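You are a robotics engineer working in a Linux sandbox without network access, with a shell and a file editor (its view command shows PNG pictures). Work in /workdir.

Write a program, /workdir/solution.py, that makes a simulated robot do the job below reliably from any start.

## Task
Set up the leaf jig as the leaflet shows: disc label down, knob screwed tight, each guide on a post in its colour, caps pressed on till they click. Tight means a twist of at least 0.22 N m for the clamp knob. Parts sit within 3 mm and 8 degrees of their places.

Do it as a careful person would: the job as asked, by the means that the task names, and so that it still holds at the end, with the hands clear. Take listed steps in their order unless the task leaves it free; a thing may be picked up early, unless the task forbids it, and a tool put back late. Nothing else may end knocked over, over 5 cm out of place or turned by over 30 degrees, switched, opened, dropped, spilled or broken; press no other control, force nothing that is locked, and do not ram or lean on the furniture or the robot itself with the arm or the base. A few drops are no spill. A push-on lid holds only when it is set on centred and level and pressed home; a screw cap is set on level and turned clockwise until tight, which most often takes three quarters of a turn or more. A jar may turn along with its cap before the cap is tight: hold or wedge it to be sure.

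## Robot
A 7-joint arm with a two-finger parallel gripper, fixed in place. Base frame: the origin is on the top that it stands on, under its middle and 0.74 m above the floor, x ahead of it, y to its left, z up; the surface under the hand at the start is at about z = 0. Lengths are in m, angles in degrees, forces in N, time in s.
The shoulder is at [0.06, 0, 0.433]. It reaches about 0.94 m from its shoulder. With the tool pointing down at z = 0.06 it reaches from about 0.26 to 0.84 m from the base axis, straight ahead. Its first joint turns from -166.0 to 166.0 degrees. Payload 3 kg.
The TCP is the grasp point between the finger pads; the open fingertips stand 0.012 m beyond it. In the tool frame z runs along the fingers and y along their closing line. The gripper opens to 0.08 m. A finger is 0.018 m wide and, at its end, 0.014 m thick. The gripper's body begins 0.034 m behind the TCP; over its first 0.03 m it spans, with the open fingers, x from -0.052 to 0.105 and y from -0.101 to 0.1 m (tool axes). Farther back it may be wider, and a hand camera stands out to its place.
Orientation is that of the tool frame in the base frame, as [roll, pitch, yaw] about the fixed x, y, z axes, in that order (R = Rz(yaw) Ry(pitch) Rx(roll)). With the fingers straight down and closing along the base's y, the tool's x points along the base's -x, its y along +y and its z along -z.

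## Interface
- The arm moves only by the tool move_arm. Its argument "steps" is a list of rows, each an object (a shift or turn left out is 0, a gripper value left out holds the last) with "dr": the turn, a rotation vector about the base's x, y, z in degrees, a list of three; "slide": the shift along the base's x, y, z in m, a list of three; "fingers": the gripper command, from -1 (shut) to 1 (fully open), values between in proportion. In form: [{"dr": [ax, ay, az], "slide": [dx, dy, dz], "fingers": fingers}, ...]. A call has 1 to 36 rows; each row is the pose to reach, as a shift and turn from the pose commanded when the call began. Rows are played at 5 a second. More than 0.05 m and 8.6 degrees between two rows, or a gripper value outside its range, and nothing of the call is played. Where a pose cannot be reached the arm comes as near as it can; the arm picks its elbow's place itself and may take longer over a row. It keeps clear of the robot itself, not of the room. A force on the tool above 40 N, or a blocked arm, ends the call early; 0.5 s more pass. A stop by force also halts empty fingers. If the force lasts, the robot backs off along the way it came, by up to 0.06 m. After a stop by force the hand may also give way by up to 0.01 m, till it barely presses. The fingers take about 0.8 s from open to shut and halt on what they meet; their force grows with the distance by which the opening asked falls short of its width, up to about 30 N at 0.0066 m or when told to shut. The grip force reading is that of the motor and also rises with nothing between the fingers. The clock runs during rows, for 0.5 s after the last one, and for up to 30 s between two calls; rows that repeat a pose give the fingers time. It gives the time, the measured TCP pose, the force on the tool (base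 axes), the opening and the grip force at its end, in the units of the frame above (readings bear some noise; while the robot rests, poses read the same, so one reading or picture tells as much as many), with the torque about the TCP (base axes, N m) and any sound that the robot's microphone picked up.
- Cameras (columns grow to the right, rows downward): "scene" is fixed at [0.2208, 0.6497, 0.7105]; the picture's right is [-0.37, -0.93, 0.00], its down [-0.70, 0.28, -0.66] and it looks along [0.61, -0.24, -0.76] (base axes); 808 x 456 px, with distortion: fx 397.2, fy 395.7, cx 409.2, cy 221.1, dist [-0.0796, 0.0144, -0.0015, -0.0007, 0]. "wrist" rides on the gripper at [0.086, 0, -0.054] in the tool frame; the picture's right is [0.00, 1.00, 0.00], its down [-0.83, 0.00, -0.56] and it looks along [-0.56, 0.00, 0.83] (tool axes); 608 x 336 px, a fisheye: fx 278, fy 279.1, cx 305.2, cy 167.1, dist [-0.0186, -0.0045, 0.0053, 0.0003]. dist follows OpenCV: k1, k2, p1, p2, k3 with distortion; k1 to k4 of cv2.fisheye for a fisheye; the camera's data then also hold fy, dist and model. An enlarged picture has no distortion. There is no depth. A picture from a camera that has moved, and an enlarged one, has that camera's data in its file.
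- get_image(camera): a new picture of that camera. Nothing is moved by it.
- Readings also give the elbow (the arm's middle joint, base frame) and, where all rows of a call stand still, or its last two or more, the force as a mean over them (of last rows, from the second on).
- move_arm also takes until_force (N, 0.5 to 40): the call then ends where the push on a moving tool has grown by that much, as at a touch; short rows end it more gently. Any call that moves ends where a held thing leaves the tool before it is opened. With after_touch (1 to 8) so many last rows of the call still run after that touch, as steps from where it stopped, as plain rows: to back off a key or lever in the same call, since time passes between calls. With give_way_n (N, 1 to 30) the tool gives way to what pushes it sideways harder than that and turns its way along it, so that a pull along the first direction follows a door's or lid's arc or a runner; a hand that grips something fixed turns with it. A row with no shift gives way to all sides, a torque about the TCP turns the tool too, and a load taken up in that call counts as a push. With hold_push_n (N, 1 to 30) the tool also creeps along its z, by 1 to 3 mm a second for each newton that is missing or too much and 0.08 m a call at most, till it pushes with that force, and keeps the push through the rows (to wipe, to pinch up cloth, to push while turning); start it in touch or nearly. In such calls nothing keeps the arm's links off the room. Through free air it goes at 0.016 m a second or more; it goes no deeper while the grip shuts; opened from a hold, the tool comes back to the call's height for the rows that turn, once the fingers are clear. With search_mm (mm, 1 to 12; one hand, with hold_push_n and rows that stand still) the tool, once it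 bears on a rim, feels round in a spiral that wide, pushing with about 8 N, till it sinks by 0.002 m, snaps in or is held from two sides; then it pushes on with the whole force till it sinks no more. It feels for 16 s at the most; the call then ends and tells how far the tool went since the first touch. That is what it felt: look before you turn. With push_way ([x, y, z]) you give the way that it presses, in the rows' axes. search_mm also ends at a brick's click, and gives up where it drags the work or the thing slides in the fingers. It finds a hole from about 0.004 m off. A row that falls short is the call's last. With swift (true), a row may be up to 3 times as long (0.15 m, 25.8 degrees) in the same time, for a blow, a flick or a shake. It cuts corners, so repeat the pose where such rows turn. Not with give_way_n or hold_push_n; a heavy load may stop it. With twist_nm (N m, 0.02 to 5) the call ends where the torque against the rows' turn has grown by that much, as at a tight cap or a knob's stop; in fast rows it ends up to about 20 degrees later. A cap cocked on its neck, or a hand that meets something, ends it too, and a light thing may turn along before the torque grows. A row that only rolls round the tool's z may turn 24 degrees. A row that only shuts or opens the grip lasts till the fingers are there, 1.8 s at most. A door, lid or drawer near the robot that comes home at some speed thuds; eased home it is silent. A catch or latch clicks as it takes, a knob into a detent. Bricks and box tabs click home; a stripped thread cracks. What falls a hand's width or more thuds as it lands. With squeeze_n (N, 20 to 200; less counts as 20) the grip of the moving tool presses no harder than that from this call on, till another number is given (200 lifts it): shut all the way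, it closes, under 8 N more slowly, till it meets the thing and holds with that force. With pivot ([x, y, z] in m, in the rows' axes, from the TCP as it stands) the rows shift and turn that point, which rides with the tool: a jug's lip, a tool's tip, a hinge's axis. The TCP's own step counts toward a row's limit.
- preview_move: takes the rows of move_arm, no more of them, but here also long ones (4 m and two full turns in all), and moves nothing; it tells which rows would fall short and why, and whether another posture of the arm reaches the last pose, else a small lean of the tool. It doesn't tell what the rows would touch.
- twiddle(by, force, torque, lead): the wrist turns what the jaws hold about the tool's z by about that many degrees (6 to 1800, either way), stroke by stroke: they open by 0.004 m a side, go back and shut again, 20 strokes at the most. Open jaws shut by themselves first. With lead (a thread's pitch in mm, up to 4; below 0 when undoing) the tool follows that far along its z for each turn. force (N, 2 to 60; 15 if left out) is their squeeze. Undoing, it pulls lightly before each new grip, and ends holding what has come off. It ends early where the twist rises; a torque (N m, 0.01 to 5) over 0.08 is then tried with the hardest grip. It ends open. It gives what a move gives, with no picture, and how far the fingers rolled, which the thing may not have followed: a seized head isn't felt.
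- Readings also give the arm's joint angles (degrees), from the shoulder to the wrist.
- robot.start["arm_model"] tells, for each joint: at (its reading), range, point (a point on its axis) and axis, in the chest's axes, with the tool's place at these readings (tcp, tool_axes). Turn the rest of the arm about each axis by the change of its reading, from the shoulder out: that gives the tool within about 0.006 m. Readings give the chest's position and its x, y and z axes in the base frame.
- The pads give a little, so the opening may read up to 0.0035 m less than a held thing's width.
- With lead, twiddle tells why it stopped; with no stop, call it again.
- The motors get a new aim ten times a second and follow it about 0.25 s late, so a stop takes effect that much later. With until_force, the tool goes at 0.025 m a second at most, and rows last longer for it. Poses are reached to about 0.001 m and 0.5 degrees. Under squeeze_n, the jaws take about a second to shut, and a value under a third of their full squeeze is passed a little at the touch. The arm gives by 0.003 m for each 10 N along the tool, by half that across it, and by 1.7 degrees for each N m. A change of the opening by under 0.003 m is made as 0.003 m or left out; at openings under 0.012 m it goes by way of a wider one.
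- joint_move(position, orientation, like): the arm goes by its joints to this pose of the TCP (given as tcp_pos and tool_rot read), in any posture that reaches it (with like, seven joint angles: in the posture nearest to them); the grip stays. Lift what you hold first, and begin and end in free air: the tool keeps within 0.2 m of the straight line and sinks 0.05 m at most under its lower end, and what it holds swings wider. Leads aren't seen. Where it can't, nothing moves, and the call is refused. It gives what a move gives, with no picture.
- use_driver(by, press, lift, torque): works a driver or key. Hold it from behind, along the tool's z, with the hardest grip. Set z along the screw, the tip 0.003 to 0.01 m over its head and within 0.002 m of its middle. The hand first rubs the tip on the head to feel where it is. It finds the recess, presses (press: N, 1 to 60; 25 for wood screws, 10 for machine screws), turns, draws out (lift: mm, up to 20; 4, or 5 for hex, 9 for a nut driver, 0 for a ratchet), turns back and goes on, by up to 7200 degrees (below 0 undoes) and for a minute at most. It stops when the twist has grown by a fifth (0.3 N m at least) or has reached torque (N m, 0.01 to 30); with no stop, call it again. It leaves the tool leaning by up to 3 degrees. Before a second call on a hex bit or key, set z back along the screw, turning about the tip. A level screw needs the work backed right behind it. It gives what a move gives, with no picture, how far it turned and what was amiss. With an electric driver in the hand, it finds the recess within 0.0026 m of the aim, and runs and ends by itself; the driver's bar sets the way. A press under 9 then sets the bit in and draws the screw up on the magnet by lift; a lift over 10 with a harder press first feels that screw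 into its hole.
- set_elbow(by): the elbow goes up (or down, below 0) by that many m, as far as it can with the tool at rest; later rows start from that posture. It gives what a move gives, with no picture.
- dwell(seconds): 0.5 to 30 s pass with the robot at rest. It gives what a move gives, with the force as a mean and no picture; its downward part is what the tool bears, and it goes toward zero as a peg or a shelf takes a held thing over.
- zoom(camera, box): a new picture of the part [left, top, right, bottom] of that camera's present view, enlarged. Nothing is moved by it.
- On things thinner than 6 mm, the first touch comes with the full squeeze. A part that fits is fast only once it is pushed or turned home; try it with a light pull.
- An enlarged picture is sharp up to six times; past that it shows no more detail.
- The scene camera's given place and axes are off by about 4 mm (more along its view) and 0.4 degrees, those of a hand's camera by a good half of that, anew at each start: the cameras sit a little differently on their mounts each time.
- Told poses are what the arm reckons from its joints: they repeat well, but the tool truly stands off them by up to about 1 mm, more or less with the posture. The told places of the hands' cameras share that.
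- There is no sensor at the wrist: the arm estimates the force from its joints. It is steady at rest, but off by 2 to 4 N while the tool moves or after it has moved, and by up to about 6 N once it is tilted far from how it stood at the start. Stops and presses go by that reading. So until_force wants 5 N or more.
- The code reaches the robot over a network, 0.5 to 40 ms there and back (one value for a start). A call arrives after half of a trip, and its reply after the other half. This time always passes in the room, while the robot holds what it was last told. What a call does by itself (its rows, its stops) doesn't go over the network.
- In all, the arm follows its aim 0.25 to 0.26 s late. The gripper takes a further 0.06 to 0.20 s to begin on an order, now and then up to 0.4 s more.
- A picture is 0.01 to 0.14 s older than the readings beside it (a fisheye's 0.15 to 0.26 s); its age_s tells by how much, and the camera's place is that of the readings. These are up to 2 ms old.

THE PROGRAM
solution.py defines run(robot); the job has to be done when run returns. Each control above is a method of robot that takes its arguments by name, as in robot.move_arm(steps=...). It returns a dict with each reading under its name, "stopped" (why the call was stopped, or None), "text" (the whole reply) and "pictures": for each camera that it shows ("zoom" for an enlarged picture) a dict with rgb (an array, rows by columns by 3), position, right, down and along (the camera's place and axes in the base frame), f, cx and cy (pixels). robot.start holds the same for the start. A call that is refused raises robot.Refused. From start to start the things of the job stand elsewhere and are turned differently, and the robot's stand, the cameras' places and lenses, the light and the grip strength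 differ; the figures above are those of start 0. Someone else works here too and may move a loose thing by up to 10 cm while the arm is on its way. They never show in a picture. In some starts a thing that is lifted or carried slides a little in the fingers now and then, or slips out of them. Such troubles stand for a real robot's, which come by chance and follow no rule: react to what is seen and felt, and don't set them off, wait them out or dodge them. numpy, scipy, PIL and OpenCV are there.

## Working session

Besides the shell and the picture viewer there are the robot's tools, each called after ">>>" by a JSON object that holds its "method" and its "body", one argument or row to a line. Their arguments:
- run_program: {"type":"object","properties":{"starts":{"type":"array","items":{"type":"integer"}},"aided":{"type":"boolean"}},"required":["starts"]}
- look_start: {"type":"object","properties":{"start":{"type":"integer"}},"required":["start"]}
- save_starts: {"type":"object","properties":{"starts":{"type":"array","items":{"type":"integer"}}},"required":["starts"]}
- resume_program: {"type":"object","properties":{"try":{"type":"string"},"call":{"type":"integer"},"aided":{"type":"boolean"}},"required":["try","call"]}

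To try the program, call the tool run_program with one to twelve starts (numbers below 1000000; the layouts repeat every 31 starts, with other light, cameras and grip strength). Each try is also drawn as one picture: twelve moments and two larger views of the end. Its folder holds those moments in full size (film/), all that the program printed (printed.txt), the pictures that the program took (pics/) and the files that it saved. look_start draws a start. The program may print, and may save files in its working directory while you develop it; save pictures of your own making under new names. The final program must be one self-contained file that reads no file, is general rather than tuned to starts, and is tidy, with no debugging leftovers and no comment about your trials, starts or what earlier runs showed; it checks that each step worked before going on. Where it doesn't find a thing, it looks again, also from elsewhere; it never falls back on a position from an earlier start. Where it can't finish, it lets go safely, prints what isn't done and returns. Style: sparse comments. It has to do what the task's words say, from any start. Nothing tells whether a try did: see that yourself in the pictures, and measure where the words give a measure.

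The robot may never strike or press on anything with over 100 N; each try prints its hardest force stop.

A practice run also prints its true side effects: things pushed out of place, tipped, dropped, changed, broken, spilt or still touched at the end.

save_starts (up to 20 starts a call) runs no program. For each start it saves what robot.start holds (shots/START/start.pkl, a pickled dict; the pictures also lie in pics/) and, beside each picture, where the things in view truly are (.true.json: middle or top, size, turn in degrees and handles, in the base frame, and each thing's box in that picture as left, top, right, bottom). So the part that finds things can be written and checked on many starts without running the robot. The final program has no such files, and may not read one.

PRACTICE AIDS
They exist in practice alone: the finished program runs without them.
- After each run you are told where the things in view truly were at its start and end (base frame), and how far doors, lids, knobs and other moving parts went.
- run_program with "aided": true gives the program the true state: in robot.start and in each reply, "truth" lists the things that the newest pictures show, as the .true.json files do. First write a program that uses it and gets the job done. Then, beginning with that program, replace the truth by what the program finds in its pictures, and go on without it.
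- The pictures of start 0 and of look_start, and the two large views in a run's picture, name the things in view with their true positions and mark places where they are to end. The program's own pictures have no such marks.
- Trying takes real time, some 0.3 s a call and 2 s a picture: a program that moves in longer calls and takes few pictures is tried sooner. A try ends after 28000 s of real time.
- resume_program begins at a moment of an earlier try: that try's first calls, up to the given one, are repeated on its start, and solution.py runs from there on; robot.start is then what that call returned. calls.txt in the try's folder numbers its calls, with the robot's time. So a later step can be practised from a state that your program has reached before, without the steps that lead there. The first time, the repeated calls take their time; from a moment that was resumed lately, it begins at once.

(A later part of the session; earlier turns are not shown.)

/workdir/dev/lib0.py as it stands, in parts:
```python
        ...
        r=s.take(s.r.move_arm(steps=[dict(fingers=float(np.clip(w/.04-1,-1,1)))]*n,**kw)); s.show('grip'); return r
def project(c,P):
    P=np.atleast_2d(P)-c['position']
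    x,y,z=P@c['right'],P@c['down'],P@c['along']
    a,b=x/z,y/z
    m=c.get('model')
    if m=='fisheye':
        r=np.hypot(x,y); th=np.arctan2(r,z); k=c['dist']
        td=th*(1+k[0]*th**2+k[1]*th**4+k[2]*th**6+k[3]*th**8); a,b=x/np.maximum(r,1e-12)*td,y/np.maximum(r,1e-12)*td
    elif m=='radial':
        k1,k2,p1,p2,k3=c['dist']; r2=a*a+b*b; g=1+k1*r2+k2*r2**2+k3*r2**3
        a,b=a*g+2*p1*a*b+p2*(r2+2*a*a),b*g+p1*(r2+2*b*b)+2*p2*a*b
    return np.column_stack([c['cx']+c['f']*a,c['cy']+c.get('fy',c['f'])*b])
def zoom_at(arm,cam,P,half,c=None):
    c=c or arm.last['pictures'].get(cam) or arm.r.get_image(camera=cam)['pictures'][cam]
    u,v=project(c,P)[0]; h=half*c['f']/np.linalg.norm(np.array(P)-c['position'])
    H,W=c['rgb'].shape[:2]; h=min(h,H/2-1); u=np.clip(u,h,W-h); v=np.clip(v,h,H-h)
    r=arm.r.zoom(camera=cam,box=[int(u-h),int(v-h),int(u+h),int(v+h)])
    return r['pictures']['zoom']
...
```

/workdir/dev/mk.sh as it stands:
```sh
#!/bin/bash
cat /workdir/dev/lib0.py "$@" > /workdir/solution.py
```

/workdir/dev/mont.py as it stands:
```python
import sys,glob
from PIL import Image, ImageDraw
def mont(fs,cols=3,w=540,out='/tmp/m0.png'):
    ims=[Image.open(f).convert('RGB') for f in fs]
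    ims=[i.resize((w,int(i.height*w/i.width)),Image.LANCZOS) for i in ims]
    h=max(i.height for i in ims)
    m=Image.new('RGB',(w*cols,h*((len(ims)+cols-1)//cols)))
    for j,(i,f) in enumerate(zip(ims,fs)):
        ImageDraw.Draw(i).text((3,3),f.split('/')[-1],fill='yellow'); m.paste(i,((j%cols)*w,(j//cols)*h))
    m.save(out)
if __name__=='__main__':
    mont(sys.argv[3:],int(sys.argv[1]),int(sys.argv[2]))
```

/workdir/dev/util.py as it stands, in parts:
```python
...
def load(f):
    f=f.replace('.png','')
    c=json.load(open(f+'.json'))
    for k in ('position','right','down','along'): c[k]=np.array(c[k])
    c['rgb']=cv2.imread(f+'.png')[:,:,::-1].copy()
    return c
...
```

View /tmp/m0.png

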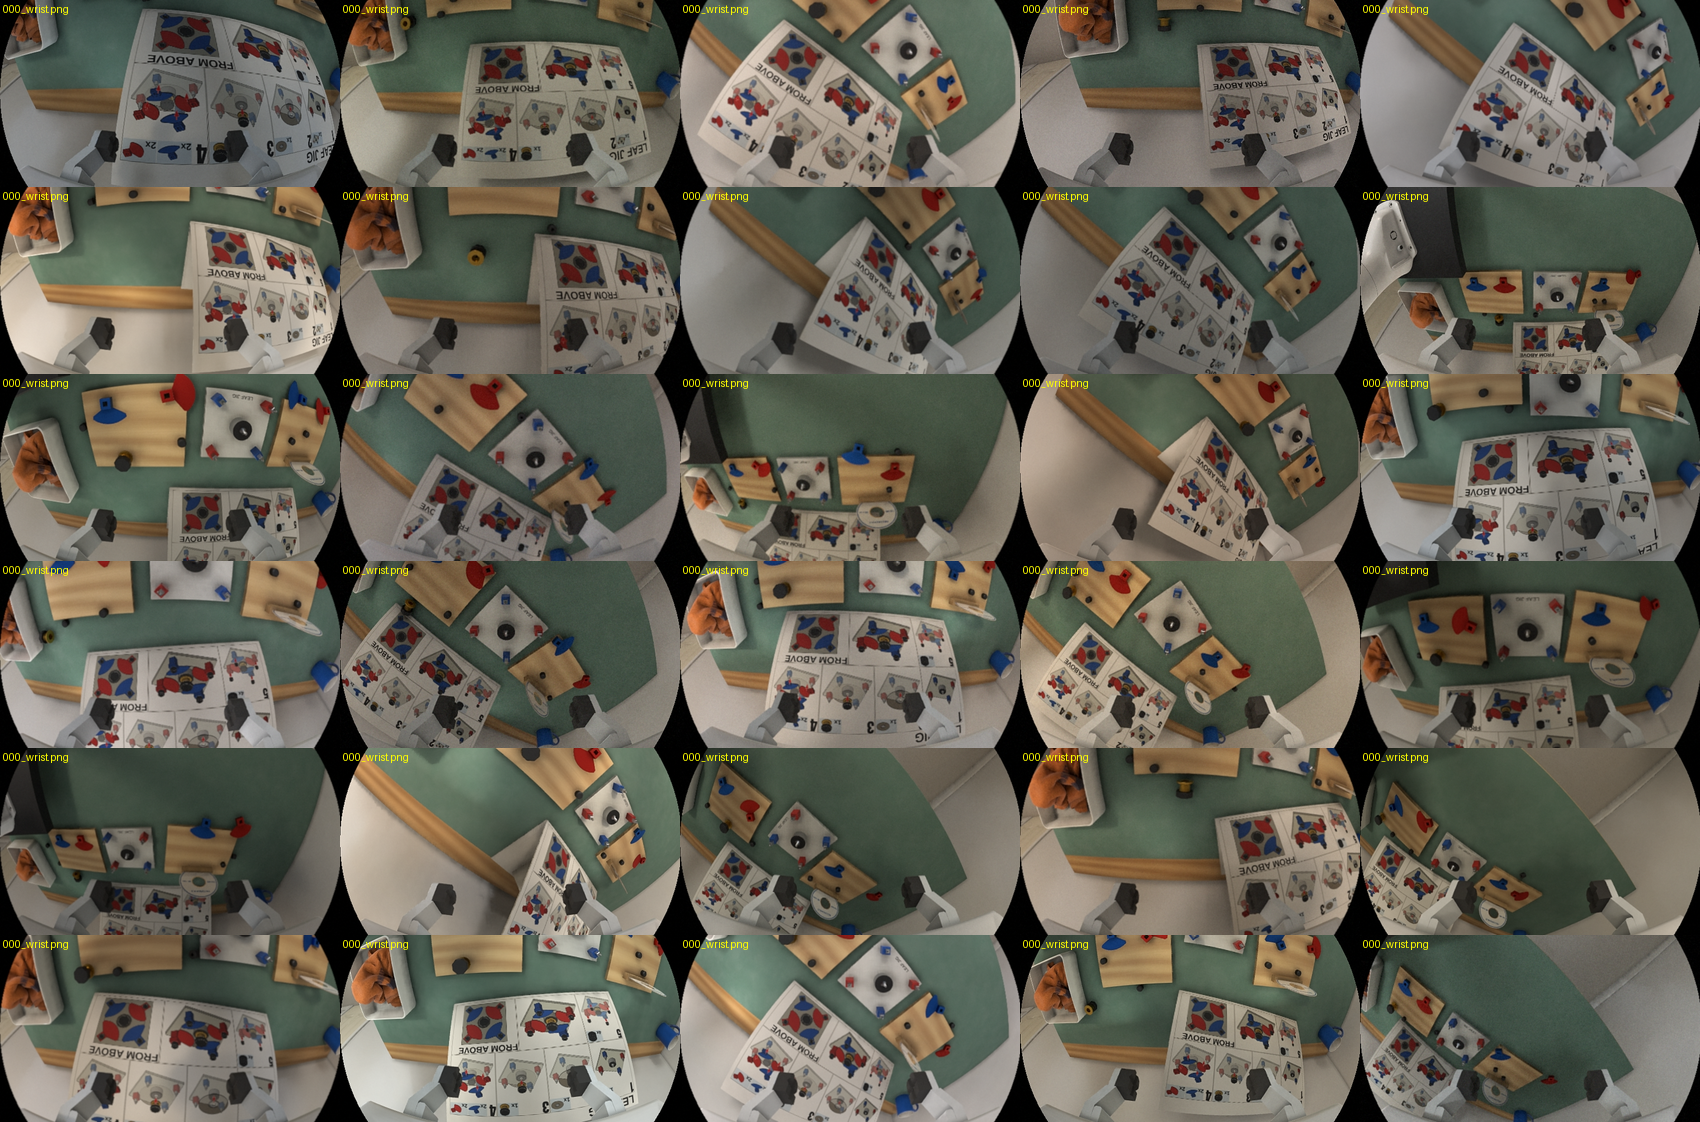

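```bash
mkdir -p /workdir/src; cd /workdir/src; cat > 10_base.py <<'E'
"""Assembles the leaf jig: disc, clamp knob, four arc guides, four post caps."""
from collections import namedtuple

import cv2
import numpy as np
from scipy import ndimage
from scipy.spatial import ConvexHull
from scipy.spatial.transform import Rotation

MM = 1e-3
X, Y, Z = np.eye(3)


class Trouble(Exception):
    """A step went wrong in a way that another look and another try may mend."""


def vec(*values):
    return np.array(values, float)


def norm(v):
    return np.linalg.norm(v, axis=-1)


def unit(v):
    return np.asarray(v, float) / np.maximum(norm(v), 1e-12)[..., None]


def flat(v):
    return v * vec(1, 1, 0)


def turn(axis, degrees):
    return Rotation.from_rotvec(unit(axis) * degrees, degrees=True).as_matrix()


def heading(v):
    return np.degrees(np.arctan2(v[1], v[0]))


def towards(degrees):
    return turn(Z, degrees) @ X


def angle(a, b):
    return np.degrees(np.arccos(np.clip(unit(a) @ unit(b), -1, 1)))


def swing(a, b):
    """The shortest rotation that takes direction a to direction b."""
    axis = np.cross(a, b)
    if norm(axis) < 1e-9:
        axis = np.cross(a, X if abs(unit(a)[0]) < 0.9 else Y)
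    return turn(axis, angle(a, b))


def tool_down(yaw, lean=0.0):
    """Fingers down with the camera's side towards yaw; a positive lean swings the hand that way over the fingers."""
    return turn(Z, yaw) @ turn(X, 180) @ turn(Y, -lean)


class Pose(namedtuple("Pose", "p R")):
    def __matmul__(self, other):
        if isinstance(other, Pose):
            return Pose(self.p + self.R @ other.p, self.R @ other.R)
        return self.p + other @ self.R.T

    @property
    def inverse(self):
        return Pose(-self.R.T @ self.p, self.R.T)

    def shifted(self, by):
        return Pose(self.p + by, self.R)

    def turned(self, R, about):
        return Pose(about + R @ (self.p - about), R @ self.R)

    def turn_to(self, other):
        return Rotation.from_matrix(other.R @ self.R.T).as_rotvec(degrees=True)
E
cat > kin_test.py <<'E'
E
cat > 20_chain.py <<'E'


# ---------------------------------------------------------------- the robot's own body

def grid(xs, ys, zs):
    return np.array(np.meshgrid(xs, ys, zs)).reshape(3, -1).T * MM


def box_distance(points, low, high):
    return norm(np.maximum(0, np.maximum(low - points, points - high)))


HAND_POINTS = np.vstack([
    grid([-20, 20], np.linspace(-94, 94, 9), [-34]),
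    grid([-20, 20], [-101, 101], [-41, -70, -100]),
    grid([0], [107], [-85, -120]),
    grid([-52], [-16, 16], [-45, -82]),
    grid([-44, 44], [-25, 25], [-108, -150]),
    grid([10, 55], [-92], [-112, -140]),
    grid([94], [-14, 14], [-48]), grid([108], [-14, 14], [-68]), grid([74], [-14, 14], [-62]),
])
STAND = vec(-0.21, -0.135, 0.0), vec(0.152, 0.222, 0.1)
MAST = vec(-0.17, 0.17, 0.0)


def finger_points(width):
    half = width / 2 / MM
    one = np.vstack([grid([-5, 5], [half, half + 7, half + 14], [12]),
                     grid([-9, 9], [half, half + 7, half + 14.5], [8.5, -5]),
                     grid([-10, 10], [half + 26], [-22])])
    return np.vstack([one, one * vec(1, -1, 1)])


class Chain:
    """Kinematics of the arm, for many postures at once. Joint angles are in degrees."""

    def __init__(self, start):
        model = start["arm_model"]
        chest = Pose(vec(*start["chest position"]), np.array(start["chest axes"]).T)
        self.at = np.array(model["at"])
        self.low, self.high = np.array(model["range"]).T
        self.points = chest @ np.array(model["point"])
        self.axes = unit(np.array(model["axis"]) @ chest.R.T)
        self.tool = chest @ Pose(vec(*model["tcp"]), Rotation.from_matrix(np.array(model["tool_axes"]).T).as_matrix())
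        self.shoulder = self.points[0]

    def forward(self, q):
        q = np.atleast_2d(q)
        R, t = np.tile(np.eye(3), (len(q), 1, 1)), np.zeros((len(q), 3))
        points, axes = np.empty((2, len(q), 7, 3))
        for j in range(7):
            axes[:, j], points[:, j] = R @ self.axes[j], R @ self.points[j] + t
            S = Rotation.from_rotvec(axes[:, j] * (q[:, j] - self.at[j])[:, None], degrees=True).as_matrix()
            R, t = S @ R, np.einsum("nij,nj->ni", S, t - points[:, j]) + points[:, j]
        return R @ self.tool.p + t, R @ self.tool.R, points, axes

    def descend(self, q, p, R, rounds, settle=0.0):
        """Damped Newton steps to the tool poses p, R. Gives the postures and whether each got there."""
        q = q.copy()
        for k in range(rounds + 1):
            at, axes_now, points, axes = self.forward(q)
            error = np.hstack([p - at, 0.2 * Rotation.from_matrix(R @ axes_now.transpose(0, 2, 1)).as_rotvec()])
            if k == rounds:
                return q, norm(error) < 0.5 * MM
            J = np.concatenate([np.cross(axes, at[:, None] - points), 0.2 * axes], axis=2)
            J[(q <= self.low + 2) | (q >= self.high - 2)] *= 0.1
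            damping = 1e-5 + 0.05 * norm(error) ** 2
            inverse = J @ np.linalg.inv(J.transpose(0, 2, 1) @ J + damping[:, None, None] * np.eye(6))
            drift = -self.awkwardness(q)[1] * settle * (k < rounds - 6)
            step = np.einsum("nij,nj->ni", inverse, error - np.einsum("nij,ni->nj", J, drift)) + drift
            step = np.degrees(step)
            q = np.clip(q + step / np.maximum(1, np.abs(step).max(1) / 25)[:, None], self.low + 2, self.high - 2)

    def awkwardness(self, q):
        """A cost for a swung elbow, a twisted forearm and joints near their stops, and its gradient."""
        weights = vec(0, 0, 1, 0, 0.25, 0, 0)
        over = np.radians(np.maximum(0, q - self.high + 25) + np.minimum(0, q - self.low - 25))
        a = np.radians(q)
        return (weights * a ** 2 + 6 * over ** 2).sum(-1), 2 * weights * a + 12 * over

    def spheres(self, q):
        """Centres and radii of balls that cover the forearm and the wrist."""
        _, R, points, axes = self.forward(q)
        elbow, wrist, head, side = points[:, 3], points[:, 5], points[:, 6], axes[:, 5]
        back = -axes[:, 4] * np.sign(self.axes[4] @ (self.points[5] - self.points[3]))
        centres = [elbow, wrist + 0.3 * back, wrist + 0.2 * back + 0.03 * side, wrist + 0.1 * back + 0.07 * side,
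                   wrist + 0.07 * side, wrist, head, head + 0.06 * R[:, :, 2]]
        return np.stack(centres, 1), vec(0.09, 0.07, 0.06, 0.045, 0.06, 0.055, 0.055, 0.046)

    def clearance(self, q):
        """The least gap from the arm to the table, and from arm and hand to the robot's stand, column and mast."""
        p, R, points, _ = self.forward(q)
        centres, radii = self.spheres(q)
        body = np.concatenate([centres, p[:, None] + HAND_POINTS @ R.transpose(0, 2, 1)], axis=1)
        reach = np.concatenate([radii, np.zeros(len(HAND_POINTS))])
        column = box_distance(body, flat(self.shoulder), self.shoulder) - 0.075
        gaps = np.minimum.reduce([column, box_distance(body, *STAND), norm(flat(body - MAST)) - 0.06]) - reach
        return np.minimum(gaps.min(1), (centres[:, :, 2] - radii).min(1) - 0.03)

    def solve(self, poses):
        """The best posture for each tool pose and its cost, which is infinite where there is none."""
        p, R = np.array([t.p for t in poses]), np.array([t.R for t in poses])
        away = p - 0.2 * R[:, :, 2] - self.shoulder
        bearing = np.degrees(np.arctan2(away[:, 1], away[:, 0]))
        starts = [(0, 0, 35), (-25, 70, 50), (25, -70, 50), (0, 140, 50), (0, -140, 50)]
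        q = np.array([[b + swing_by, 35, -swing_by, 110, twist, bend, 0] for swing_by, twist, bend in starts
                      for b in bearing])
        p, R = np.tile(p, (len(starts), 1)), np.tile(R, (len(starts), 1, 1))
        _, now, _, axes = self.forward(q)
        roll = np.arctan2((np.cross(now[:, :, 0], R[:, :, 0]) * axes[:, 6]).sum(1), (now[:, :, 0] * R[:, :, 0]).sum(1))
        middle = (self.low[6] + self.high[6]) / 2
        q[:, 6] = (np.degrees(roll) - middle + 180) % 360 - 180 + middle
        q, reached = self.descend(np.clip(q, self.low + 5, self.high - 5), p, R, 36, 0.1)
        gap = self.clearance(q)
        cost = self.awkwardness(q)[0] + np.maximum(0, 1 - gap / 0.04) ** 2 + np.maximum(0, 50 - q[:, 3]) ** 2 / 400
        cost = np.where(reached & (gap > 0.006), cost, np.inf).reshape(len(starts), -1)
        return q.reshape(len(starts), -1, 7)[cost.argmin(0), np.arange(len(poses))], cost.min(0)
E
cat > /tmp/t.py <<'E'
exec(open('/workdir/src/10_base.py').read()+open('/workdir/src/20_chain.py').read())
import pickle,re,time
np.set_printoptions(suppress=True,precision=3,linewidth=150)
s=pickle.load(open('/workdir/shots/7/start.pkl','rb')); ch=Chain(s)
E=[]
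for l in open('/workdir/runs/006_start7/printed.txt'):
    v=[np.array(eval(x)) for x in re.findall(r'\[[^\]]*\]',l)]
    p,R,_,_=ch.forward(v[-1]); E.append([*(p[0]-v[0])*1000,norm(Rotation.from_matrix(R[0]@Rotation.from_euler('xyz',v[1],degrees=True).as_matrix().T).as_rotvec(degrees=True)),ch.clearance(v[-1])[0]])
E=np.array(E); print(E.mean(0),E.std(0),E.min(0))
print(tool_down(180),tool_down(180,30)[:,2])
t=time.time()
for r in (.18,.2,.22,.26,.4,.6,.76,.78,.8,.82,.835,.845):
    leans=np.arange(-50,61,10)
    q,c=ch.solve([Pose(vec(.06,0,.013)+r*towards(35),tool_down(215,l)) for l in leans]); print(r,c.round(1))
print(time.time()-t)
for J,a in ((vec(.265,.47,0),0),(vec(.52,.145,0),-45),(vec(.265,.37,0),0)):
  for da in (0,90,-90):
    z=turn(Z,a+da)@vec(np.cos(np.radians(30)),0,-.5); y=turn(Z,a+da)@vec(.5,0,np.cos(np.radians(30)))
    q,c=ch.solve([Pose(J+.049*Z-.057*z,np.column_stack([np.cross(s*y,z),s*y,z])) for s in (1,-1)]); print(J,da,q.round(),c)
E
python3 /tmp/t.py
```

```text
[-0.095  0.169 -0.181  0.086  0.077] [0.41  0.361 0.295 0.036 0.05 ] [-1.038 -0.573 -0.786  0.017 -0.015]
[[-1.  0.  0.]
 [ 0.  1.  0.]
 [ 0.  0. -1.]] [ 0.5    0.    -0.866]
0.18 [inf inf inf inf inf inf inf inf inf inf inf inf]
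0.2 [inf inf inf inf inf inf inf inf inf inf inf inf]
0.22 [inf inf inf inf inf inf inf inf inf inf inf inf]
0.26 [inf inf inf inf inf inf inf inf inf inf inf inf]
0.4 [inf inf inf inf inf inf inf inf inf inf inf inf]
0.6 [inf inf inf inf inf inf inf inf inf inf inf inf]
0.76 [inf inf inf inf inf inf inf inf inf inf inf inf]
0.78 [inf inf inf inf inf inf inf inf inf inf inf inf]
0.8 [inf inf inf inf inf inf inf inf inf inf inf inf]
0.82 [inf inf inf inf inf inf inf inf inf inf inf inf]
0.835 [inf inf inf inf inf inf inf inf inf inf inf inf]
0.845 [inf inf inf inf inf inf inf inf inf inf inf inf]
0.2718079090118408
[0.265 0.47  0.   ] 0 [[  96.   43.   -9.  124.  -80.   55. -106.]
 [  96.   43.   -9.  124.  -80.   55.   74.]] [0.729 0.73 ]
[0.265 0.47  0.   ] 90 [[ 46.  37.   7. 141. 143.  55. -92.]
 [ 46.  37.   7. 141. 143.  55.  88.]] [1.811 1.811]
[0.265 0.47  0.   ] -90 [[  76.   77.   -2.   51.  -13.  111. -104.]
 [  76.   77.   -3.   51.  -12.  111.   76.]] [0.244 0.244]
[0.52  0.145 0.   ] 0 [[  48.   41.   -8.  130.  -86.   55. -101.]
 [  48.   41.   -8.  130.  -86.   55.   79.]] [0.802 0.803]
[0.52  0.145 0.   ] 90 [[ -4.  36.   5. 145. 137.  58. -93.]
 [ -4.  36.   5. 145. 137.  58.  87.]] [1.647 1.647]
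[0.52  0.145 0.   ] -90 [[  29.   67.   -3.   70.  -14.  101. -104.]
 [  29.   67.   -3.   70.  -14.  101.   76.]] [0.231 0.231]
[0.265 0.37  0.   ] 0 [[ 94.  37.  -7. 139. -89.  56. -94.]
 [ 94.  37.  -7. 139. -89.  56.  86.]] [0.828 0.828]
[0.265 0.37  0.   ] 90 [[ 33.  35.   7. 152. 132.  61. -98.]
 [ 32.  35.   7. 152. 132.  61.  82.]] [1.578 1.578]
[0.265 0.37  0.   ] -90 [[  74.   57.   -3.   90.  -14.   91. -101.]
 [  74.   57.   -3.   90.  -14.   91.   78.]] [0.232 0.232]
```

```bash
cd /workdir/src; rm kin_test.py; python3 - <<'E'
s=open('20_chain.py').read()
s=s.replace("""        _, R, points, axes = self.forward(q)
        elbow, wrist, head, side = points[:, 3], points[:, 5], points[:, 6], axes[:, 5]
""","""        p, R, points, axes = self.forward(q)
        elbow, wrist, head, side = points[:, 3], points[:, 5], p - 0.21 * R[:, :, 2], axes[:, 5]
""")
open('20_chain.py','w').write(s)
E
python3 /tmp/t.py | head -17
```

```text
[-0.095  0.169 -0.181  0.086  0.101] [0.41  0.361 0.295 0.036 0.063] [-1.038 -0.573 -0.786  0.017 -0.015]
[[-1.  0.  0.]
 [ 0.  1.  0.]
 [ 0.  0. -1.]] [ 0.5    0.    -0.866]
0.18 [0.5 0.8 inf inf inf inf inf inf inf inf inf inf]
0.2 [0.1 0.2 0.5 inf inf inf inf inf inf inf inf inf]
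0.22 [0.  0.  0.1 0.5 inf inf inf inf inf inf inf inf]
0.26 [0.  0.  0.  0.1 0.3 1.3 2.3 3.8 inf inf inf inf]
0.4 [0.  0.  0.  0.  0.  0.  0.4 1.9 3.1 inf inf 3.2]
0.6 [inf 0.  0.  0.  0.  0.  0.  0.  0.6 2.7 inf inf]
0.76 [inf inf inf inf inf 0.1 0.  0.  0.  0.3 2.6 inf]
0.78 [inf inf inf inf inf inf 0.  0.  0.  0.2 2.1 inf]
0.8 [inf inf inf inf inf inf 0.7 0.1 0.1 0.2 2.3 inf]
0.82 [inf inf inf inf inf inf inf 0.6 0.2 0.4 1.4 inf]
0.835 [inf inf inf inf inf inf inf inf 0.8 0.7 inf inf]
0.845 [inf inf inf inf inf inf inf inf inf inf inf inf]
0.2702674865722656
```

```bash
cd /workdir/src; sed -i 's/self.low + 2)/self.low + 1)/; s/self.high - 2)/self.high - 1)/g; s/self.low + 2,/self.low + 1,/' 20_chain.py; grep -n "low + \|high - " 20_chain.py; cat > /workdir/dev/arm0.py <<'E'

import time
np.set_printoptions(suppress=True,precision=2,linewidth=150)
class Arm:
    def __init__(s,robot):
        s.robot=robot; s.chain=Chain(robot.start); s.note(robot.start,'start')
    def note(s,r,tag,target=None):
        s.reply=r; s.pose=Pose(vec(*r['tcp_pos']),Rotation.from_euler('xyz',r['tool_rot'],degrees=True).as_matrix()); s.q=vec(*r['joint angles']); s.width=r['width']
        extra={k:v for k,v in r.items() if k not in ('stopped','text','t','tcp_pos','tool_rot','ft_force','wrist_torque','width','gripper_force','joint angles','elbow',"joints allow a turn about the tool's z of",'chest position','chest axes','truth','pictures','arm_model')}
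        e='' if target is None else f'err {(s.pose.p-target.p)/MM} {target.turn_to(s.pose)}'
        print(tag,r['t'],r['tcp_pos'],e,'F',r['ft_force'],'T',r['wrist_torque'],'w',r['width'],r['gripper_force'],'q',s.q.round().astype(int),r['stopped'] or '',extra or '')
        return r
    def line(s,t,step=.04,ang=8,hold=1,fingers=None,**kw):
        while True:
            d=t.p-s.pose.p; rv=s.pose.turn_to(t); n=int(max(1,np.ceil(norm(d)/step),np.ceil(norm(rv)/ang)))
            rows=[dict(slide=(d*i/n).tolist(),dr=(rv*i/n).tolist()) for i in list(range(1,n+1))+[n]*hold]
            if fingers is not None: rows[0]['fingers']=fingers/.04-1
            r=s.note(s.robot.move_arm(steps=rows[:36],**kw),'line',t)
            if len(rows)<=36 or r['stopped']: return r
    def by(s,d,**kw): return s.line(s.pose.shifted(d),**kw)
    def jump(s,t,q=None):
        if q is None: q=s.chain.solve([t])[0][0]
        print('want',q)
        return s.note(s.robot.joint_move(position=t.p.tolist(),orientation=Rotation.from_matrix(t.R).as_euler('xyz',degrees=True).tolist(),like=q.tolist()),'jump',t)
    def grip(s,w,n=1,**kw): return s.note(s.robot.move_arm(steps=[dict(fingers=w/.04-1)]*n,**kw),'grip')
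    def shot(s,P,half,cam='scene'):
        from lib0 import project
        c=s.robot.start['pictures']['scene'] if cam=='scene' else s.robot.get_image(camera='wrist')['pictures']['wrist']
        u,v=project(c,P)[0]; h=half*c['f']/norm(P-c['position']); H,W=c['rgb'].shape[:2]; h=min(h,H/2-1); u=np.clip(u,h,W-h); v=np.clip(v,h,H-h)
        return s.robot.zoom(camera=cam,box=[int(u-h),int(v-h),int(u+h),int(v+h)])
def truth(r,name): return [t for t in r['truth'] if name in t['name']]
E
python3 - <<'E'
s=open('/workdir/dev/lib0.py').read()
p=s[s.index('def project'):s.index('def zoom_at')]
a=open('/workdir/dev/arm0.py').read().replace("        from lib0 import project\n","")
open('/workdir/dev/arm0.py','w').write(a+p)
E
cat > /workdir/dev/mk0.sh <<'E'
#!/bin/bash
cat /workdir/src/10_base.py /workdir/src/20_chain.py /workdir/dev/arm0.py "$@" > /workdir/solution.py
E
chmod +x /workdir/dev/mk0.sh; cd /workdir/dev; cat > e3.py <<'E'
def run(robot):
    a=Arm(robot); D=vec(.337,.635,.071); J=vec(.265,.42,0)
    g=Pose(D+.057*Z,tool_down(90))
    a.line(Pose(vec(.28,.4,.32),a.pose.R))
    a.jump(g.shifted(.12*Z))
    a.grip(.03)
    a.line(g.shifted(.03*Z)); a.line(g,step=.01); a.line(g)
    a.grip(0); a.grip(0)
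    held=a.pose.inverse@Pose(D,np.eye(3))
    a.shot(D,.08)
    a.by(.04*Z,step=.008); a.by(.08*Z)
    a.shot(a.pose@held.p,.07,'wrist')
    al=30
    t=Pose(J+.049*Z+X*.0015,turn(Y,-(90-al)))@held.inverse
    a.jump(t.shifted(.10*Z))
    a.line(t.shifted(.02*Z)); a.line(t.shifted(.02*Z)); a.shot(J+.05*Z,.12); a.shot(J+.05*Z,.07,'wrist')
    a.line(t.shifted(-.002*Z),step=.002,until_force=6)
    a.shot(J+.05*Z,.12); a.shot(J+.05*Z,.04,'wrist')
    for w in (.03,.055,.08):
        a.note(robot.move_arm(steps=[dict(fingers=x/.04-1) for x in np.linspace(a.width+.004,w,5)]),'open'); a.shot(J+.05*Z,.04,'wrist')
    a.by(-.03*X,step=.005); a.by(.1*Z); a.shot(J+.04*Z,.08)
    print(truth(robot.get_image(camera='scene'),'disc'))
E
./mk0.sh e3.py
```

```text
66:            J[(q <= self.low + 1) | (q >= self.high - 1)] *= 0.1
72:            q = np.clip(q + step / np.maximum(1, np.abs(step).max(1) / 25)[:, None], self.low + 1, self.high - 1)
113:        q, reached = self.descend(np.clip(q, self.low + 5, self.high - 5), p, R, 36, 0.1)
```

>>> {"method": "run_program", "body": {
  "starts": [18],
  "aided": true
}}

```text
start 18: the program ran to its end; ended at 35 s after 36 calls; force stops 0; side effects: none; picture: runs/007_start18/film.png
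truly, at the start (base frame, m): leaf jig base middle [0.265, 0.42, 0.029], turned -90.0 degrees; recordable disc middle [0.337, 0.635, 0.071], turned 90.0 degrees; red arc guide middle [0.194, 0.713, 0.019], turned -24.0 degrees; blue arc guide middle [0.251, 0.583, 0.019], turned -11.0 degrees; red arc guide middle [0.193, 0.284, 0.019], turned -106.0 degrees; blue arc guide middle [0.232, 0.157, 0.019], turned -180.0 degrees; black post cap middle [0.3, 0.715, 0.019], turned -90.0 degrees; black post cap middle [0.299, 0.655, 0.019], turned 91.0 degrees; black post cap middle [0.289, 0.091, 0.007], turned 7.0 degrees; black post cap middle [0.358, 0.087, 0.007], turned 85.0 degrees; clamp knob middle [0.321, 0.17, 0.029], turned 0.0 degrees; leaf jig leaflet middle [0.487, 0.37, 0.133], turned -93.0 degrees; jig knob board middle [0.275, 0.205, 0.006], turned -90.0 degrees; jig disc board middle [0.275, 0.635, 0.016], turned -90.0 degrees
truly, at the end (base frame, m): leaf jig base middle [0.265, 0.42, 0.029], turned -90.0 degrees; recordable disc middle [0.265, 0.42, 0.037], turned 89.0 degrees; red arc guide middle [0.194, 0.713, 0.019], turned -24.0 degrees; blue arc guide middle [0.251, 0.583, 0.019], turned -11.0 degrees; red arc guide middle [0.193, 0.284, 0.019], turned -106.0 degrees; blue arc guide middle [0.232, 0.157, 0.019], turned -180.0 degrees; black post cap middle [0.3, 0.715, 0.019], turned -90.0 degrees; black post cap middle [0.299, 0.655, 0.019], turned 91.0 degrees; black post cap middle [0.289, 0.091, 0.007], turned 7.0 degrees; black post cap middle [0.358, 0.087, 0.007], turned 85.0 degrees; clamp knob middle [0.321, 0.17, 0.029], turned 0.0 degrees; jig knob board middle [0.275, 0.205, 0.006], turned -90.0 degrees; jig disc board middle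 [0.275, 0.635, 0.016], turned -90.0 degrees; leaf jig leaflet middle [0.487, 0.37, 0.133], turned -93.0 degrees
-0.6, 0.2, 0.7] T [-0.06, -0.1, 0.03] w 0.0007 22.0 q [  49   52   21   89  -23   43 -191]  {'mean force': [-0.54, 0.35, 0.76]}
grip 14.5 [0.3373, 0.6357, 0.1288]  F [-0.4, 0.5, 0.8] T [-0.08, -0.1, 0.02] w 0.0007 21.9 q [  49   52   21   89  -23   43 -191]  {'mean force': [-0.53, 0.37, 0.74]}
line 16.5 [0.337, 0.6352, 0.1687] err [-0.3 -0.5 -0.1] [0. 0. 0.] F [-1.4, -0.5, 0.0] T [-0.04, -0.17, 0.01] w 0.0007 21.8 q [  47   48   22   91  -23   46 -191]  
line 17.6 [0.3379, 0.635, 0.2485] err [ 0.9 -0.2 -0.2] [-0.3 -0.2 -0.1] F [-0.1, -0.9, 3.2] T [-0.08, -0.11, 0.02] w 0.0007 21.7 q [  45   40   26   92  -20   53 -192]  
want [  91.3    22.13   -4.23  140.31  -81.87   58.84 -110.74]
jump 20.5 [0.2161, 0.4206, 0.1783] err [-0.49 -0.1   0.14] [-0.18 -0.    0.01] F [2.5, 0.0, -1.6] T [-0.13, 0.07, 0.28] w 0.0007 21.3 q [  89   22   -2  140  -82   60 -111]  
line 21.8 [0.2169, 0.4203, 0.0976] err [ 0.31 -0.4  -0.56] [ 0.22 -0.1   0.11] F [1.9, 0.9, -1.4] T [0.02, 0.15, 0.41] w 0.0007 21.8 q [  88   36   -2  134  -87   59 -102]  
line 22.7 [0.217, 0.4215, 0.0986] err [0.41 0.8  0.44] [ 0.22 -0.1   0.11] F [2.4, 0.7, -1.2] T [0.04, 0.15, 0.34] w 0.0007 21.8 q [  88   36   -2  134  -87   59 -102]  
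line 25.9 [0.2166, 0.4203, 0.076] err [ 0.01 -0.4  -0.16] [-0.28 -0.1   0.01] F [1.4, 0.5, -1.0] T [-0.16, -0.04, 0.26] w 0.0007 22.5 q [  88   40   -1  131  -87   59 -101]  
open 28.0 [0.2166, 0.4204, 0.076]  F [1.4, 0.8, -0.6] T [-0.19, -0.06, 0.18] w 0.0306 0.1 q [  88   40   -1  131  -87   58 -101]  {'mean force': [1.45, 0.74, -0.73]}
open 29.8 [0.2167, 0.4204, 0.0759]  F [1.6, 0.8, -0.3] T [-0.19, -0.03, 0.18] w 0.0554 0.0 q [  88   40   -1  131  -87   58 -101]  {'mean force': [1.52, 0.77, -0.63]}
open 31.4 [0.2167, 0.4204, 0.0765]  F [2.4, 0.3, -0.5] T [-0.15, -0.02, 0.23] w 0.0796 0.1 q [  88   40   -1  131  -87   58 -101]  {'mean force': [2.3, 0.19, -0.52]}
line 33.4 [0.1864, 0.4201, 0.0762] err [-0.3 -0.3 -0.3] [0. 0. 0.] F [1.5, 1.9, -2.3] T [0.01, -0.14, 0.18] w 0.0796 0.1 q [  91   40    0  132  -83   60 -101]  
line 34.7 [0.1869, 0.4203, 0.1763] err [0.5 0.2 0.1] [0.  0.  0.1] F [2.0, 0.0, -2.1] T [-0.03, -0.13, 0.04] w 0.0796 0.1 q [  90   22    2  140  -79   62 -110]  
[{'name': 'recordable disc', 'centre': [0.265, 0.42, 0.037], 'size': [0.118, 0.118, 0.001], 'yaw': 89.0, 'tilt': 0, 'foot_top_z': [0.036, 0.037]}, {'name': 'jig disc board', 'centre': [0.275, 0.635, 0.016], 'size': [0.21, 0.18, 0.032], 'yaw': -90.0, 'tilt': 0, 'foot_top_z': [0.0, 0.032]}]
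```

```bash
cd /workdir; head -9 runs/007_start18/printed.txt; python3 dev/mont.py 4 420 $(ls runs/007_start18/pics/*zoom.png)
```

```text
start 0.0 [0.359, 0.3265, 0.3031]  F [0.0, 0.0, 0.0] T [0.0, 0.0, 0.0] w 0.0799 0.1 q [ 44  -6   4 147   1  39  47]  
line 1.3 [0.2798, 0.3999, 0.32] err [-0.2 -0.1  0. ] [0. 0. 0.] F [1.6, 1.0, 0.3] T [-0.12, 0.07, -0.05] w 0.0799 0.2 q [ 49  -6  12 144   2  42  60]  
want [  47.8    39.44   22.4    92.    -17.86   52.12 -193.36]
jump 8.0 [0.3371, 0.6349, 0.248] err [ 0.1 -0.1  0. ] [ 0.  -0.1  0.2] F [-0.9, 1.9, -0.6] T [-0.27, -0.19, 0.06] w 0.0799 0.1 q [  46   40   25   92  -20   52 -192]  
grip 9.3 [0.3369, 0.6349, 0.248]  F [-0.8, 1.7, -0.4] T [-0.25, -0.17, 0.06] w 0.0295 0.0 q [  46   40   25   92  -20   52 -192]  {'mean force': [-0.72, 1.73, -0.49]}
line 10.6 [0.3368, 0.6347, 0.1578] err [-0.2 -0.3 -0.2] [-0.   0.   0.2] F [-0.9, 0.6, 0.3] T [-0.03, -0.04, 0.11] w 0.0295 0.1 q [  48   49   22   91  -24   45 -190]  
line 11.9 [0.3371, 0.6349, 0.1277] err [ 0.1 -0.1 -0.3] [ 0.1 -0.1 -0.3] F [0.2, 0.7, 1.0] T [-0.23, -0.03, 0.09] w 0.0295 0.1 q [  49   52   20   90  -24   42 -190]  
line 12.9 [0.3373, 0.6357, 0.1289] err [0.3 0.7 0.9] [0.1 0.4 0.2] F [-0.7, 0.3, 0.8] T [-0.06, -0.12, 0.02] w 0.0295 0.2 q [  49   52   21   89  -23   43 -191]  
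grip 13.8 [0.3373, 0.6357, 0.1288]  F [-0.6, 0.2, 0.7] T [-0.06, -0.1, 0.03] w 0.0007 22.0 q [  49   52   21   89  -23   43 -191]  {'mean force': [-0.54, 0.35, 0.76]}
```

View /tmp/m0.png

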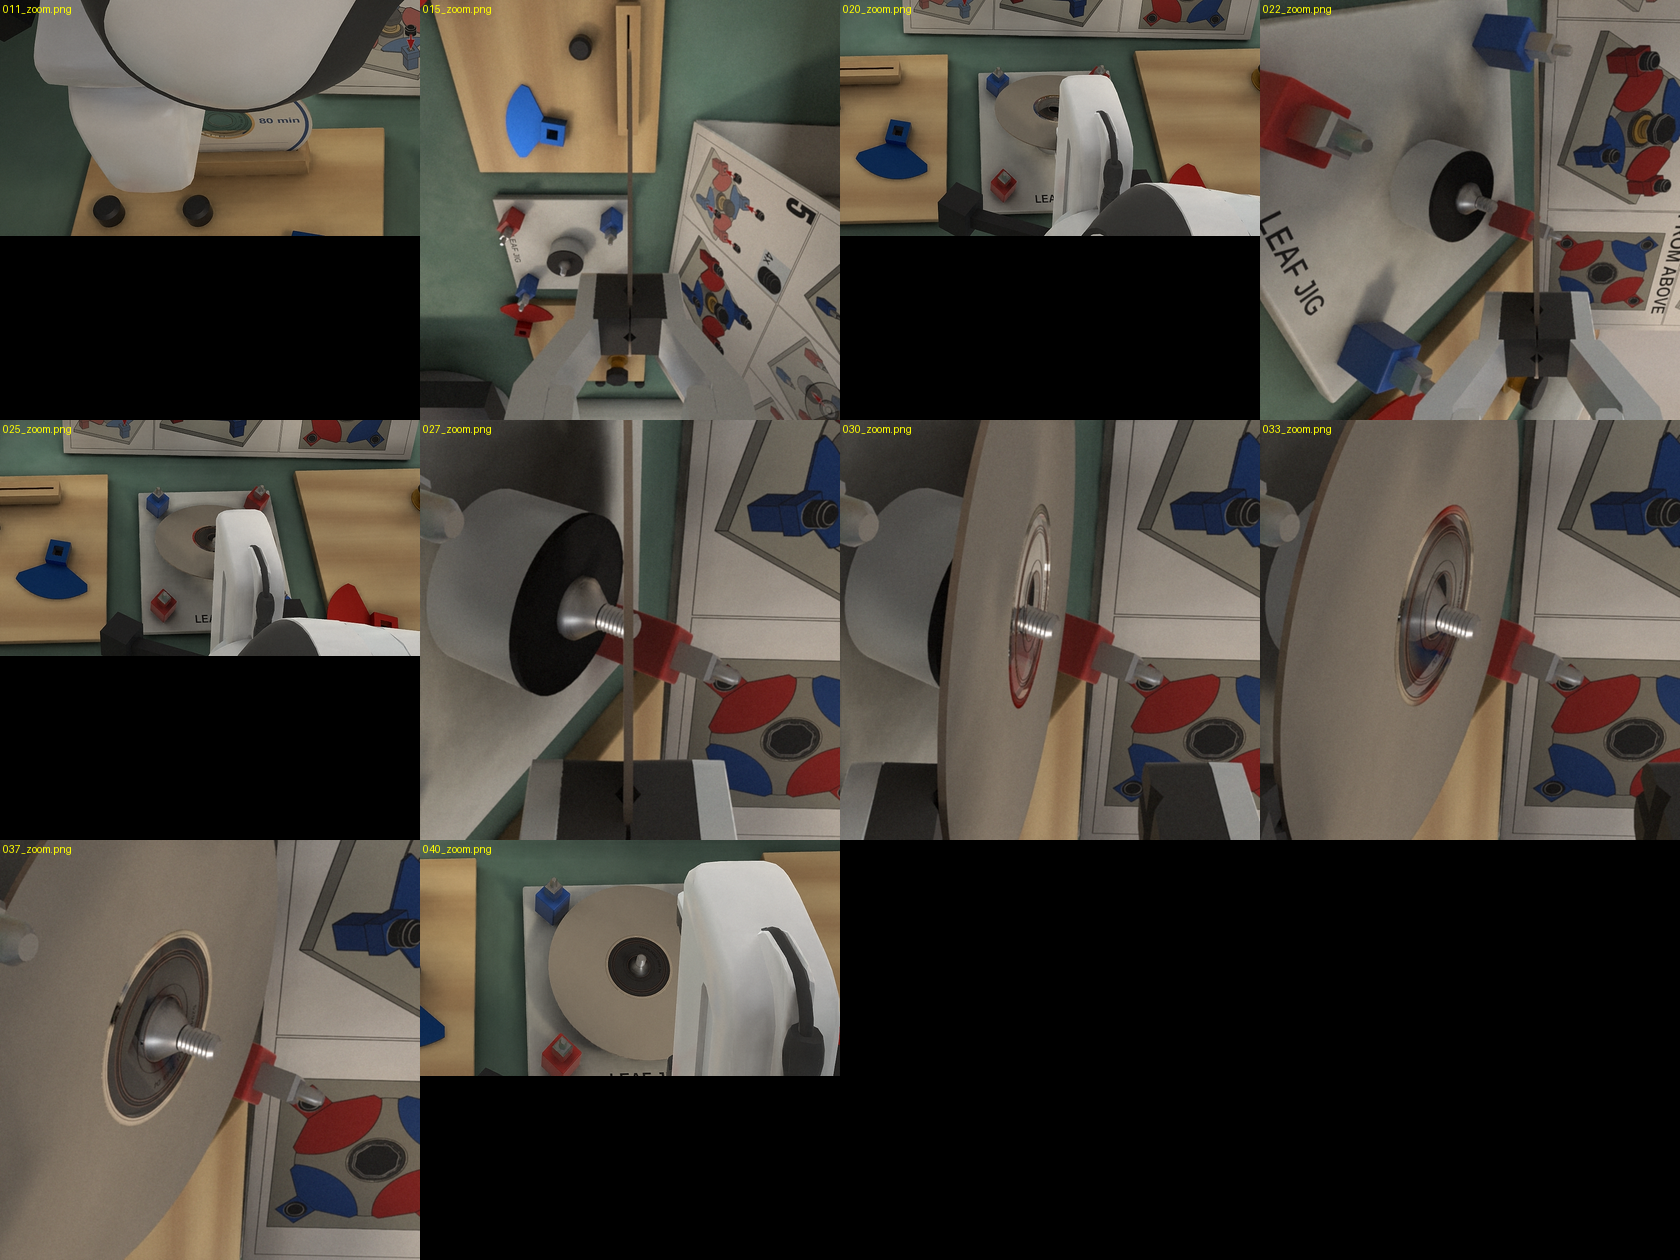

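```bash
cd /workdir/dev; tail -3 ../runs/007_start18/calls.txt; cat > e4.py <<'E'
def run(robot):
    a=Arm(robot); K=vec(.321,.17,.012); J=vec(.265,.42,0)
    g=Pose(K+.029*Z,tool_down(180+22.5))
    a.jump(g.shifted(.15*Z))
    a.grip(.055)
    a.line(g.shifted(.03*Z))
    for i in range(5): a.line(g.shifted(.03*Z))
    for i in range(3): a.note(robot.move_arm(steps=[dict(slide=[0,0,0])]),'zero',g.shifted(.03*Z))
    for i in range(3): a.note(robot.move_arm(steps=[dict(slide=[0,0,-.0005])]),'small',g.shifted(.03*Z))
    a.line(g,step=.01)
    a.grip(0)
    held=a.pose.inverse@Pose(K,np.eye(3))
    a.by(.1*Z,step=.02)
    a.shot(a.pose.p,.03,'wrist')
    t=Pose(J+.0372*Z,np.eye(3))@held.inverse
    a.line(t.shifted(.08*Z)); a.line(t.shifted(.025*Z)); a.shot(a.pose.p-.015*Z,.04,'wrist')
    a.line(t,step=.002,until_force=6); a.shot(a.pose.p-.015*Z,.04,'wrist')
    print(truth(robot.get_image(camera='wrist'),'knob'))
    for i in range(4):
        r=a.note(robot.twiddle(by=720,lead=1,torque=.3),'twiddle')
        r=robot.get_image(camera='wrist'); print(truth(r,'clamp'),truth(r,'base'))
        if 'tight' in a.reply['text'] or 'twist' in a.reply['text']: break
    print(a.reply['text'])
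E
./mk0.sh e4.py
```

```text
34 34.7 s move_arm
35 34.7 s zoom
36 34.8 s get_image
```

>>> {"method": "resume_program", "body": {
  "try": "runs/007_start18",
  "call": 36,
  "aided": true
}}

```text
start 18: the program ran to its end; ended at 224 s after 33 calls; force stops 0; side effects: none; picture: runs/008_start18/film.png
truly, at the start (base frame, m): leaf jig base middle [0.265, 0.42, 0.029], turned -90.0 degrees; recordable disc middle [0.337, 0.635, 0.071], turned 90.0 degrees; red arc guide middle [0.194, 0.713, 0.019], turned -24.0 degrees; blue arc guide middle [0.251, 0.583, 0.019], turned -11.0 degrees; red arc guide middle [0.193, 0.284, 0.019], turned -106.0 degrees; blue arc guide middle [0.232, 0.157, 0.019], turned -180.0 degrees; black post cap middle [0.3, 0.715, 0.019], turned -90.0 degrees; black post cap middle [0.299, 0.655, 0.019], turned 91.0 degrees; black post cap middle [0.289, 0.091, 0.007], turned 7.0 degrees; black post cap middle [0.358, 0.087, 0.007], turned 85.0 degrees; clamp knob middle [0.321, 0.17, 0.029], turned 0.0 degrees; leaf jig leaflet middle [0.487, 0.37, 0.133], turned -93.0 degrees; jig knob board middle [0.275, 0.205, 0.006], turned -90.0 degrees; jig disc board middle [0.275, 0.635, 0.016], turned -90.0 degrees
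truly, at the end (base frame, m): leaf jig base middle [0.265, 0.42, 0.029], turned -90.0 degrees; recordable disc middle [0.265, 0.42, 0.037], turned 89.0 degrees; red arc guide middle [0.194, 0.713, 0.019], turned -24.0 degrees; blue arc guide middle [0.251, 0.583, 0.019], turned -11.0 degrees; red arc guide middle [0.193, 0.284, 0.019], turned -106.0 degrees; black post cap middle [0.3, 0.715, 0.019], turned -90.0 degrees; black post cap middle [0.299, 0.655, 0.019], turned 91.0 degrees; clamp knob middle [0.265, 0.42, 0.054], turned -3.0 degrees; leaf jig leaflet middle [0.487, 0.37, 0.133], turned -93.0 degrees; jig knob board middle [0.275, 0.205, 0.006], turned -90.0 degrees; jig disc board middle [0.275, 0.635, 0.016], turned -90.0 degrees
manded pose now lies on the row's line, as far along as the tool got {'stopped in row 11': "the force on the tool changed by as much as was asked; the commanded pose now lies on the row's line, as far along as the tool got"}
[{'name': 'clamp knob', 'centre': [0.265, 0.42, 0.06], 'size': [0.035, 0.035, 0.033], 'yaw': 0.0, 'tilt': 0, 'foot_top_z': [0.043, 0.076]}, {'name': 'jig knob board', 'centre': [0.275, 0.205, 0.006], 'size': [0.21, 0.18, 0.012], 'yaw': -90.0, 'tilt': 0, 'foot_top_z': [0.0, 0.012]}]
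twiddle 111.6 [0.2642, 0.4196, 0.0729]  F [-0.4, 2.0, 0.9] T [-0.23, -0.09, 0.08] w 0.0536 0.1 q [ 66  34  -1 138   3   8  41]  {'mean force': [-0.66, 2.08, 0.89], 'fingers rolled': 720.0, 'strokes': 6}
[{'name': 'clamp knob', 'centre': [0.265, 0.42, 0.058], 'size': [0.035, 0.035, 0.033], 'yaw': -2.0, 'tilt': 0, 'foot_top_z': [0.041, 0.074]}] [{'name': 'leaf jig base', 'centre': [0.265, 0.42, 0.029], 'size': [0.15, 0.15, 0.059], 'yaw': -90.0, 'tilt': 0, 'foot_top_z': [0.0, 0.059]}]
twiddle 163.1 [0.2639, 0.4196, 0.0711]  F [0.3, -1.9, 1.0] T [0.04, 0.01, 0.06] w 0.0536 0.0 q [ 68  34  -2 138   5   8  40]  {'mean force': [0.11, -1.56, 0.59], 'fingers rolled': 720.0, 'strokes': 6}
[{'name': 'clamp knob', 'centre': [0.265, 0.42, 0.056], 'size': [0.035, 0.035, 0.033], 'yaw': -3.0, 'tilt': 0, 'foot_top_z': [0.039, 0.072]}] [{'name': 'leaf jig base', 'centre': [0.265, 0.42, 0.029], 'size': [0.15, 0.15, 0.059], 'yaw': -90.0, 'tilt': 0, 'foot_top_z': [0.0, 0.059]}]
twiddle 223.8 [0.2643, 0.4202, 0.0704]  F [0.7, 1.9, 0.4] T [-0.32, 0.04, 0.04] w 0.0533 0.0 q [ 57  35   4 137 -18   9   2] the twist at the wrist rose to the torque asked for {'mean force': [0.29, 1.9, 0.44], 'fingers rolled': 682.0, 'strokes': 7}
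[{'name': 'clamp knob', 'centre': [0.265, 0.42, 0.054], 'size': [0.035, 0.035, 0.033], 'yaw': -3.0, 'tilt': 0, 'foot_top_z': [0.037, 0.07]}] [{'name': 'leaf jig base', 'centre': [0.265, 0.42, 0.029], 'size': [0.15, 0.15, 0.059], 'yaw': -90.0, 'tilt': 0, 'foot_top_z': [0.0, 0.059]}]
t: 223.8
tcp_pos: [0.2643, 0.4202, 0.0704]
tool_rot: [-179.5, -0.4, -103.6]
ft_force: [0.7, 1.9, 0.4]
mean force: [0.29, 1.9, 0.44]
wrist_torque: [-0.32, 0.04, 0.04]
width: 0.0533
gripper_force: 0.0
joint angles: [57.3, 34.6, 3.7, 137.3, -18.1, 8.8, 1.8]
elbow: [0.1891, 0.211, 0.6459]
chest position: [-0.0002, -0.0001, 0.4332]
chest axes: [[1.0, 0.0, 0.0], [0.0, 1.0, 0.0], [0.0, 0.0, 1.0]]
fingers rolled: 682.0
strokes: 7
stopped: the twist at the wrist rose to the torque asked for
```

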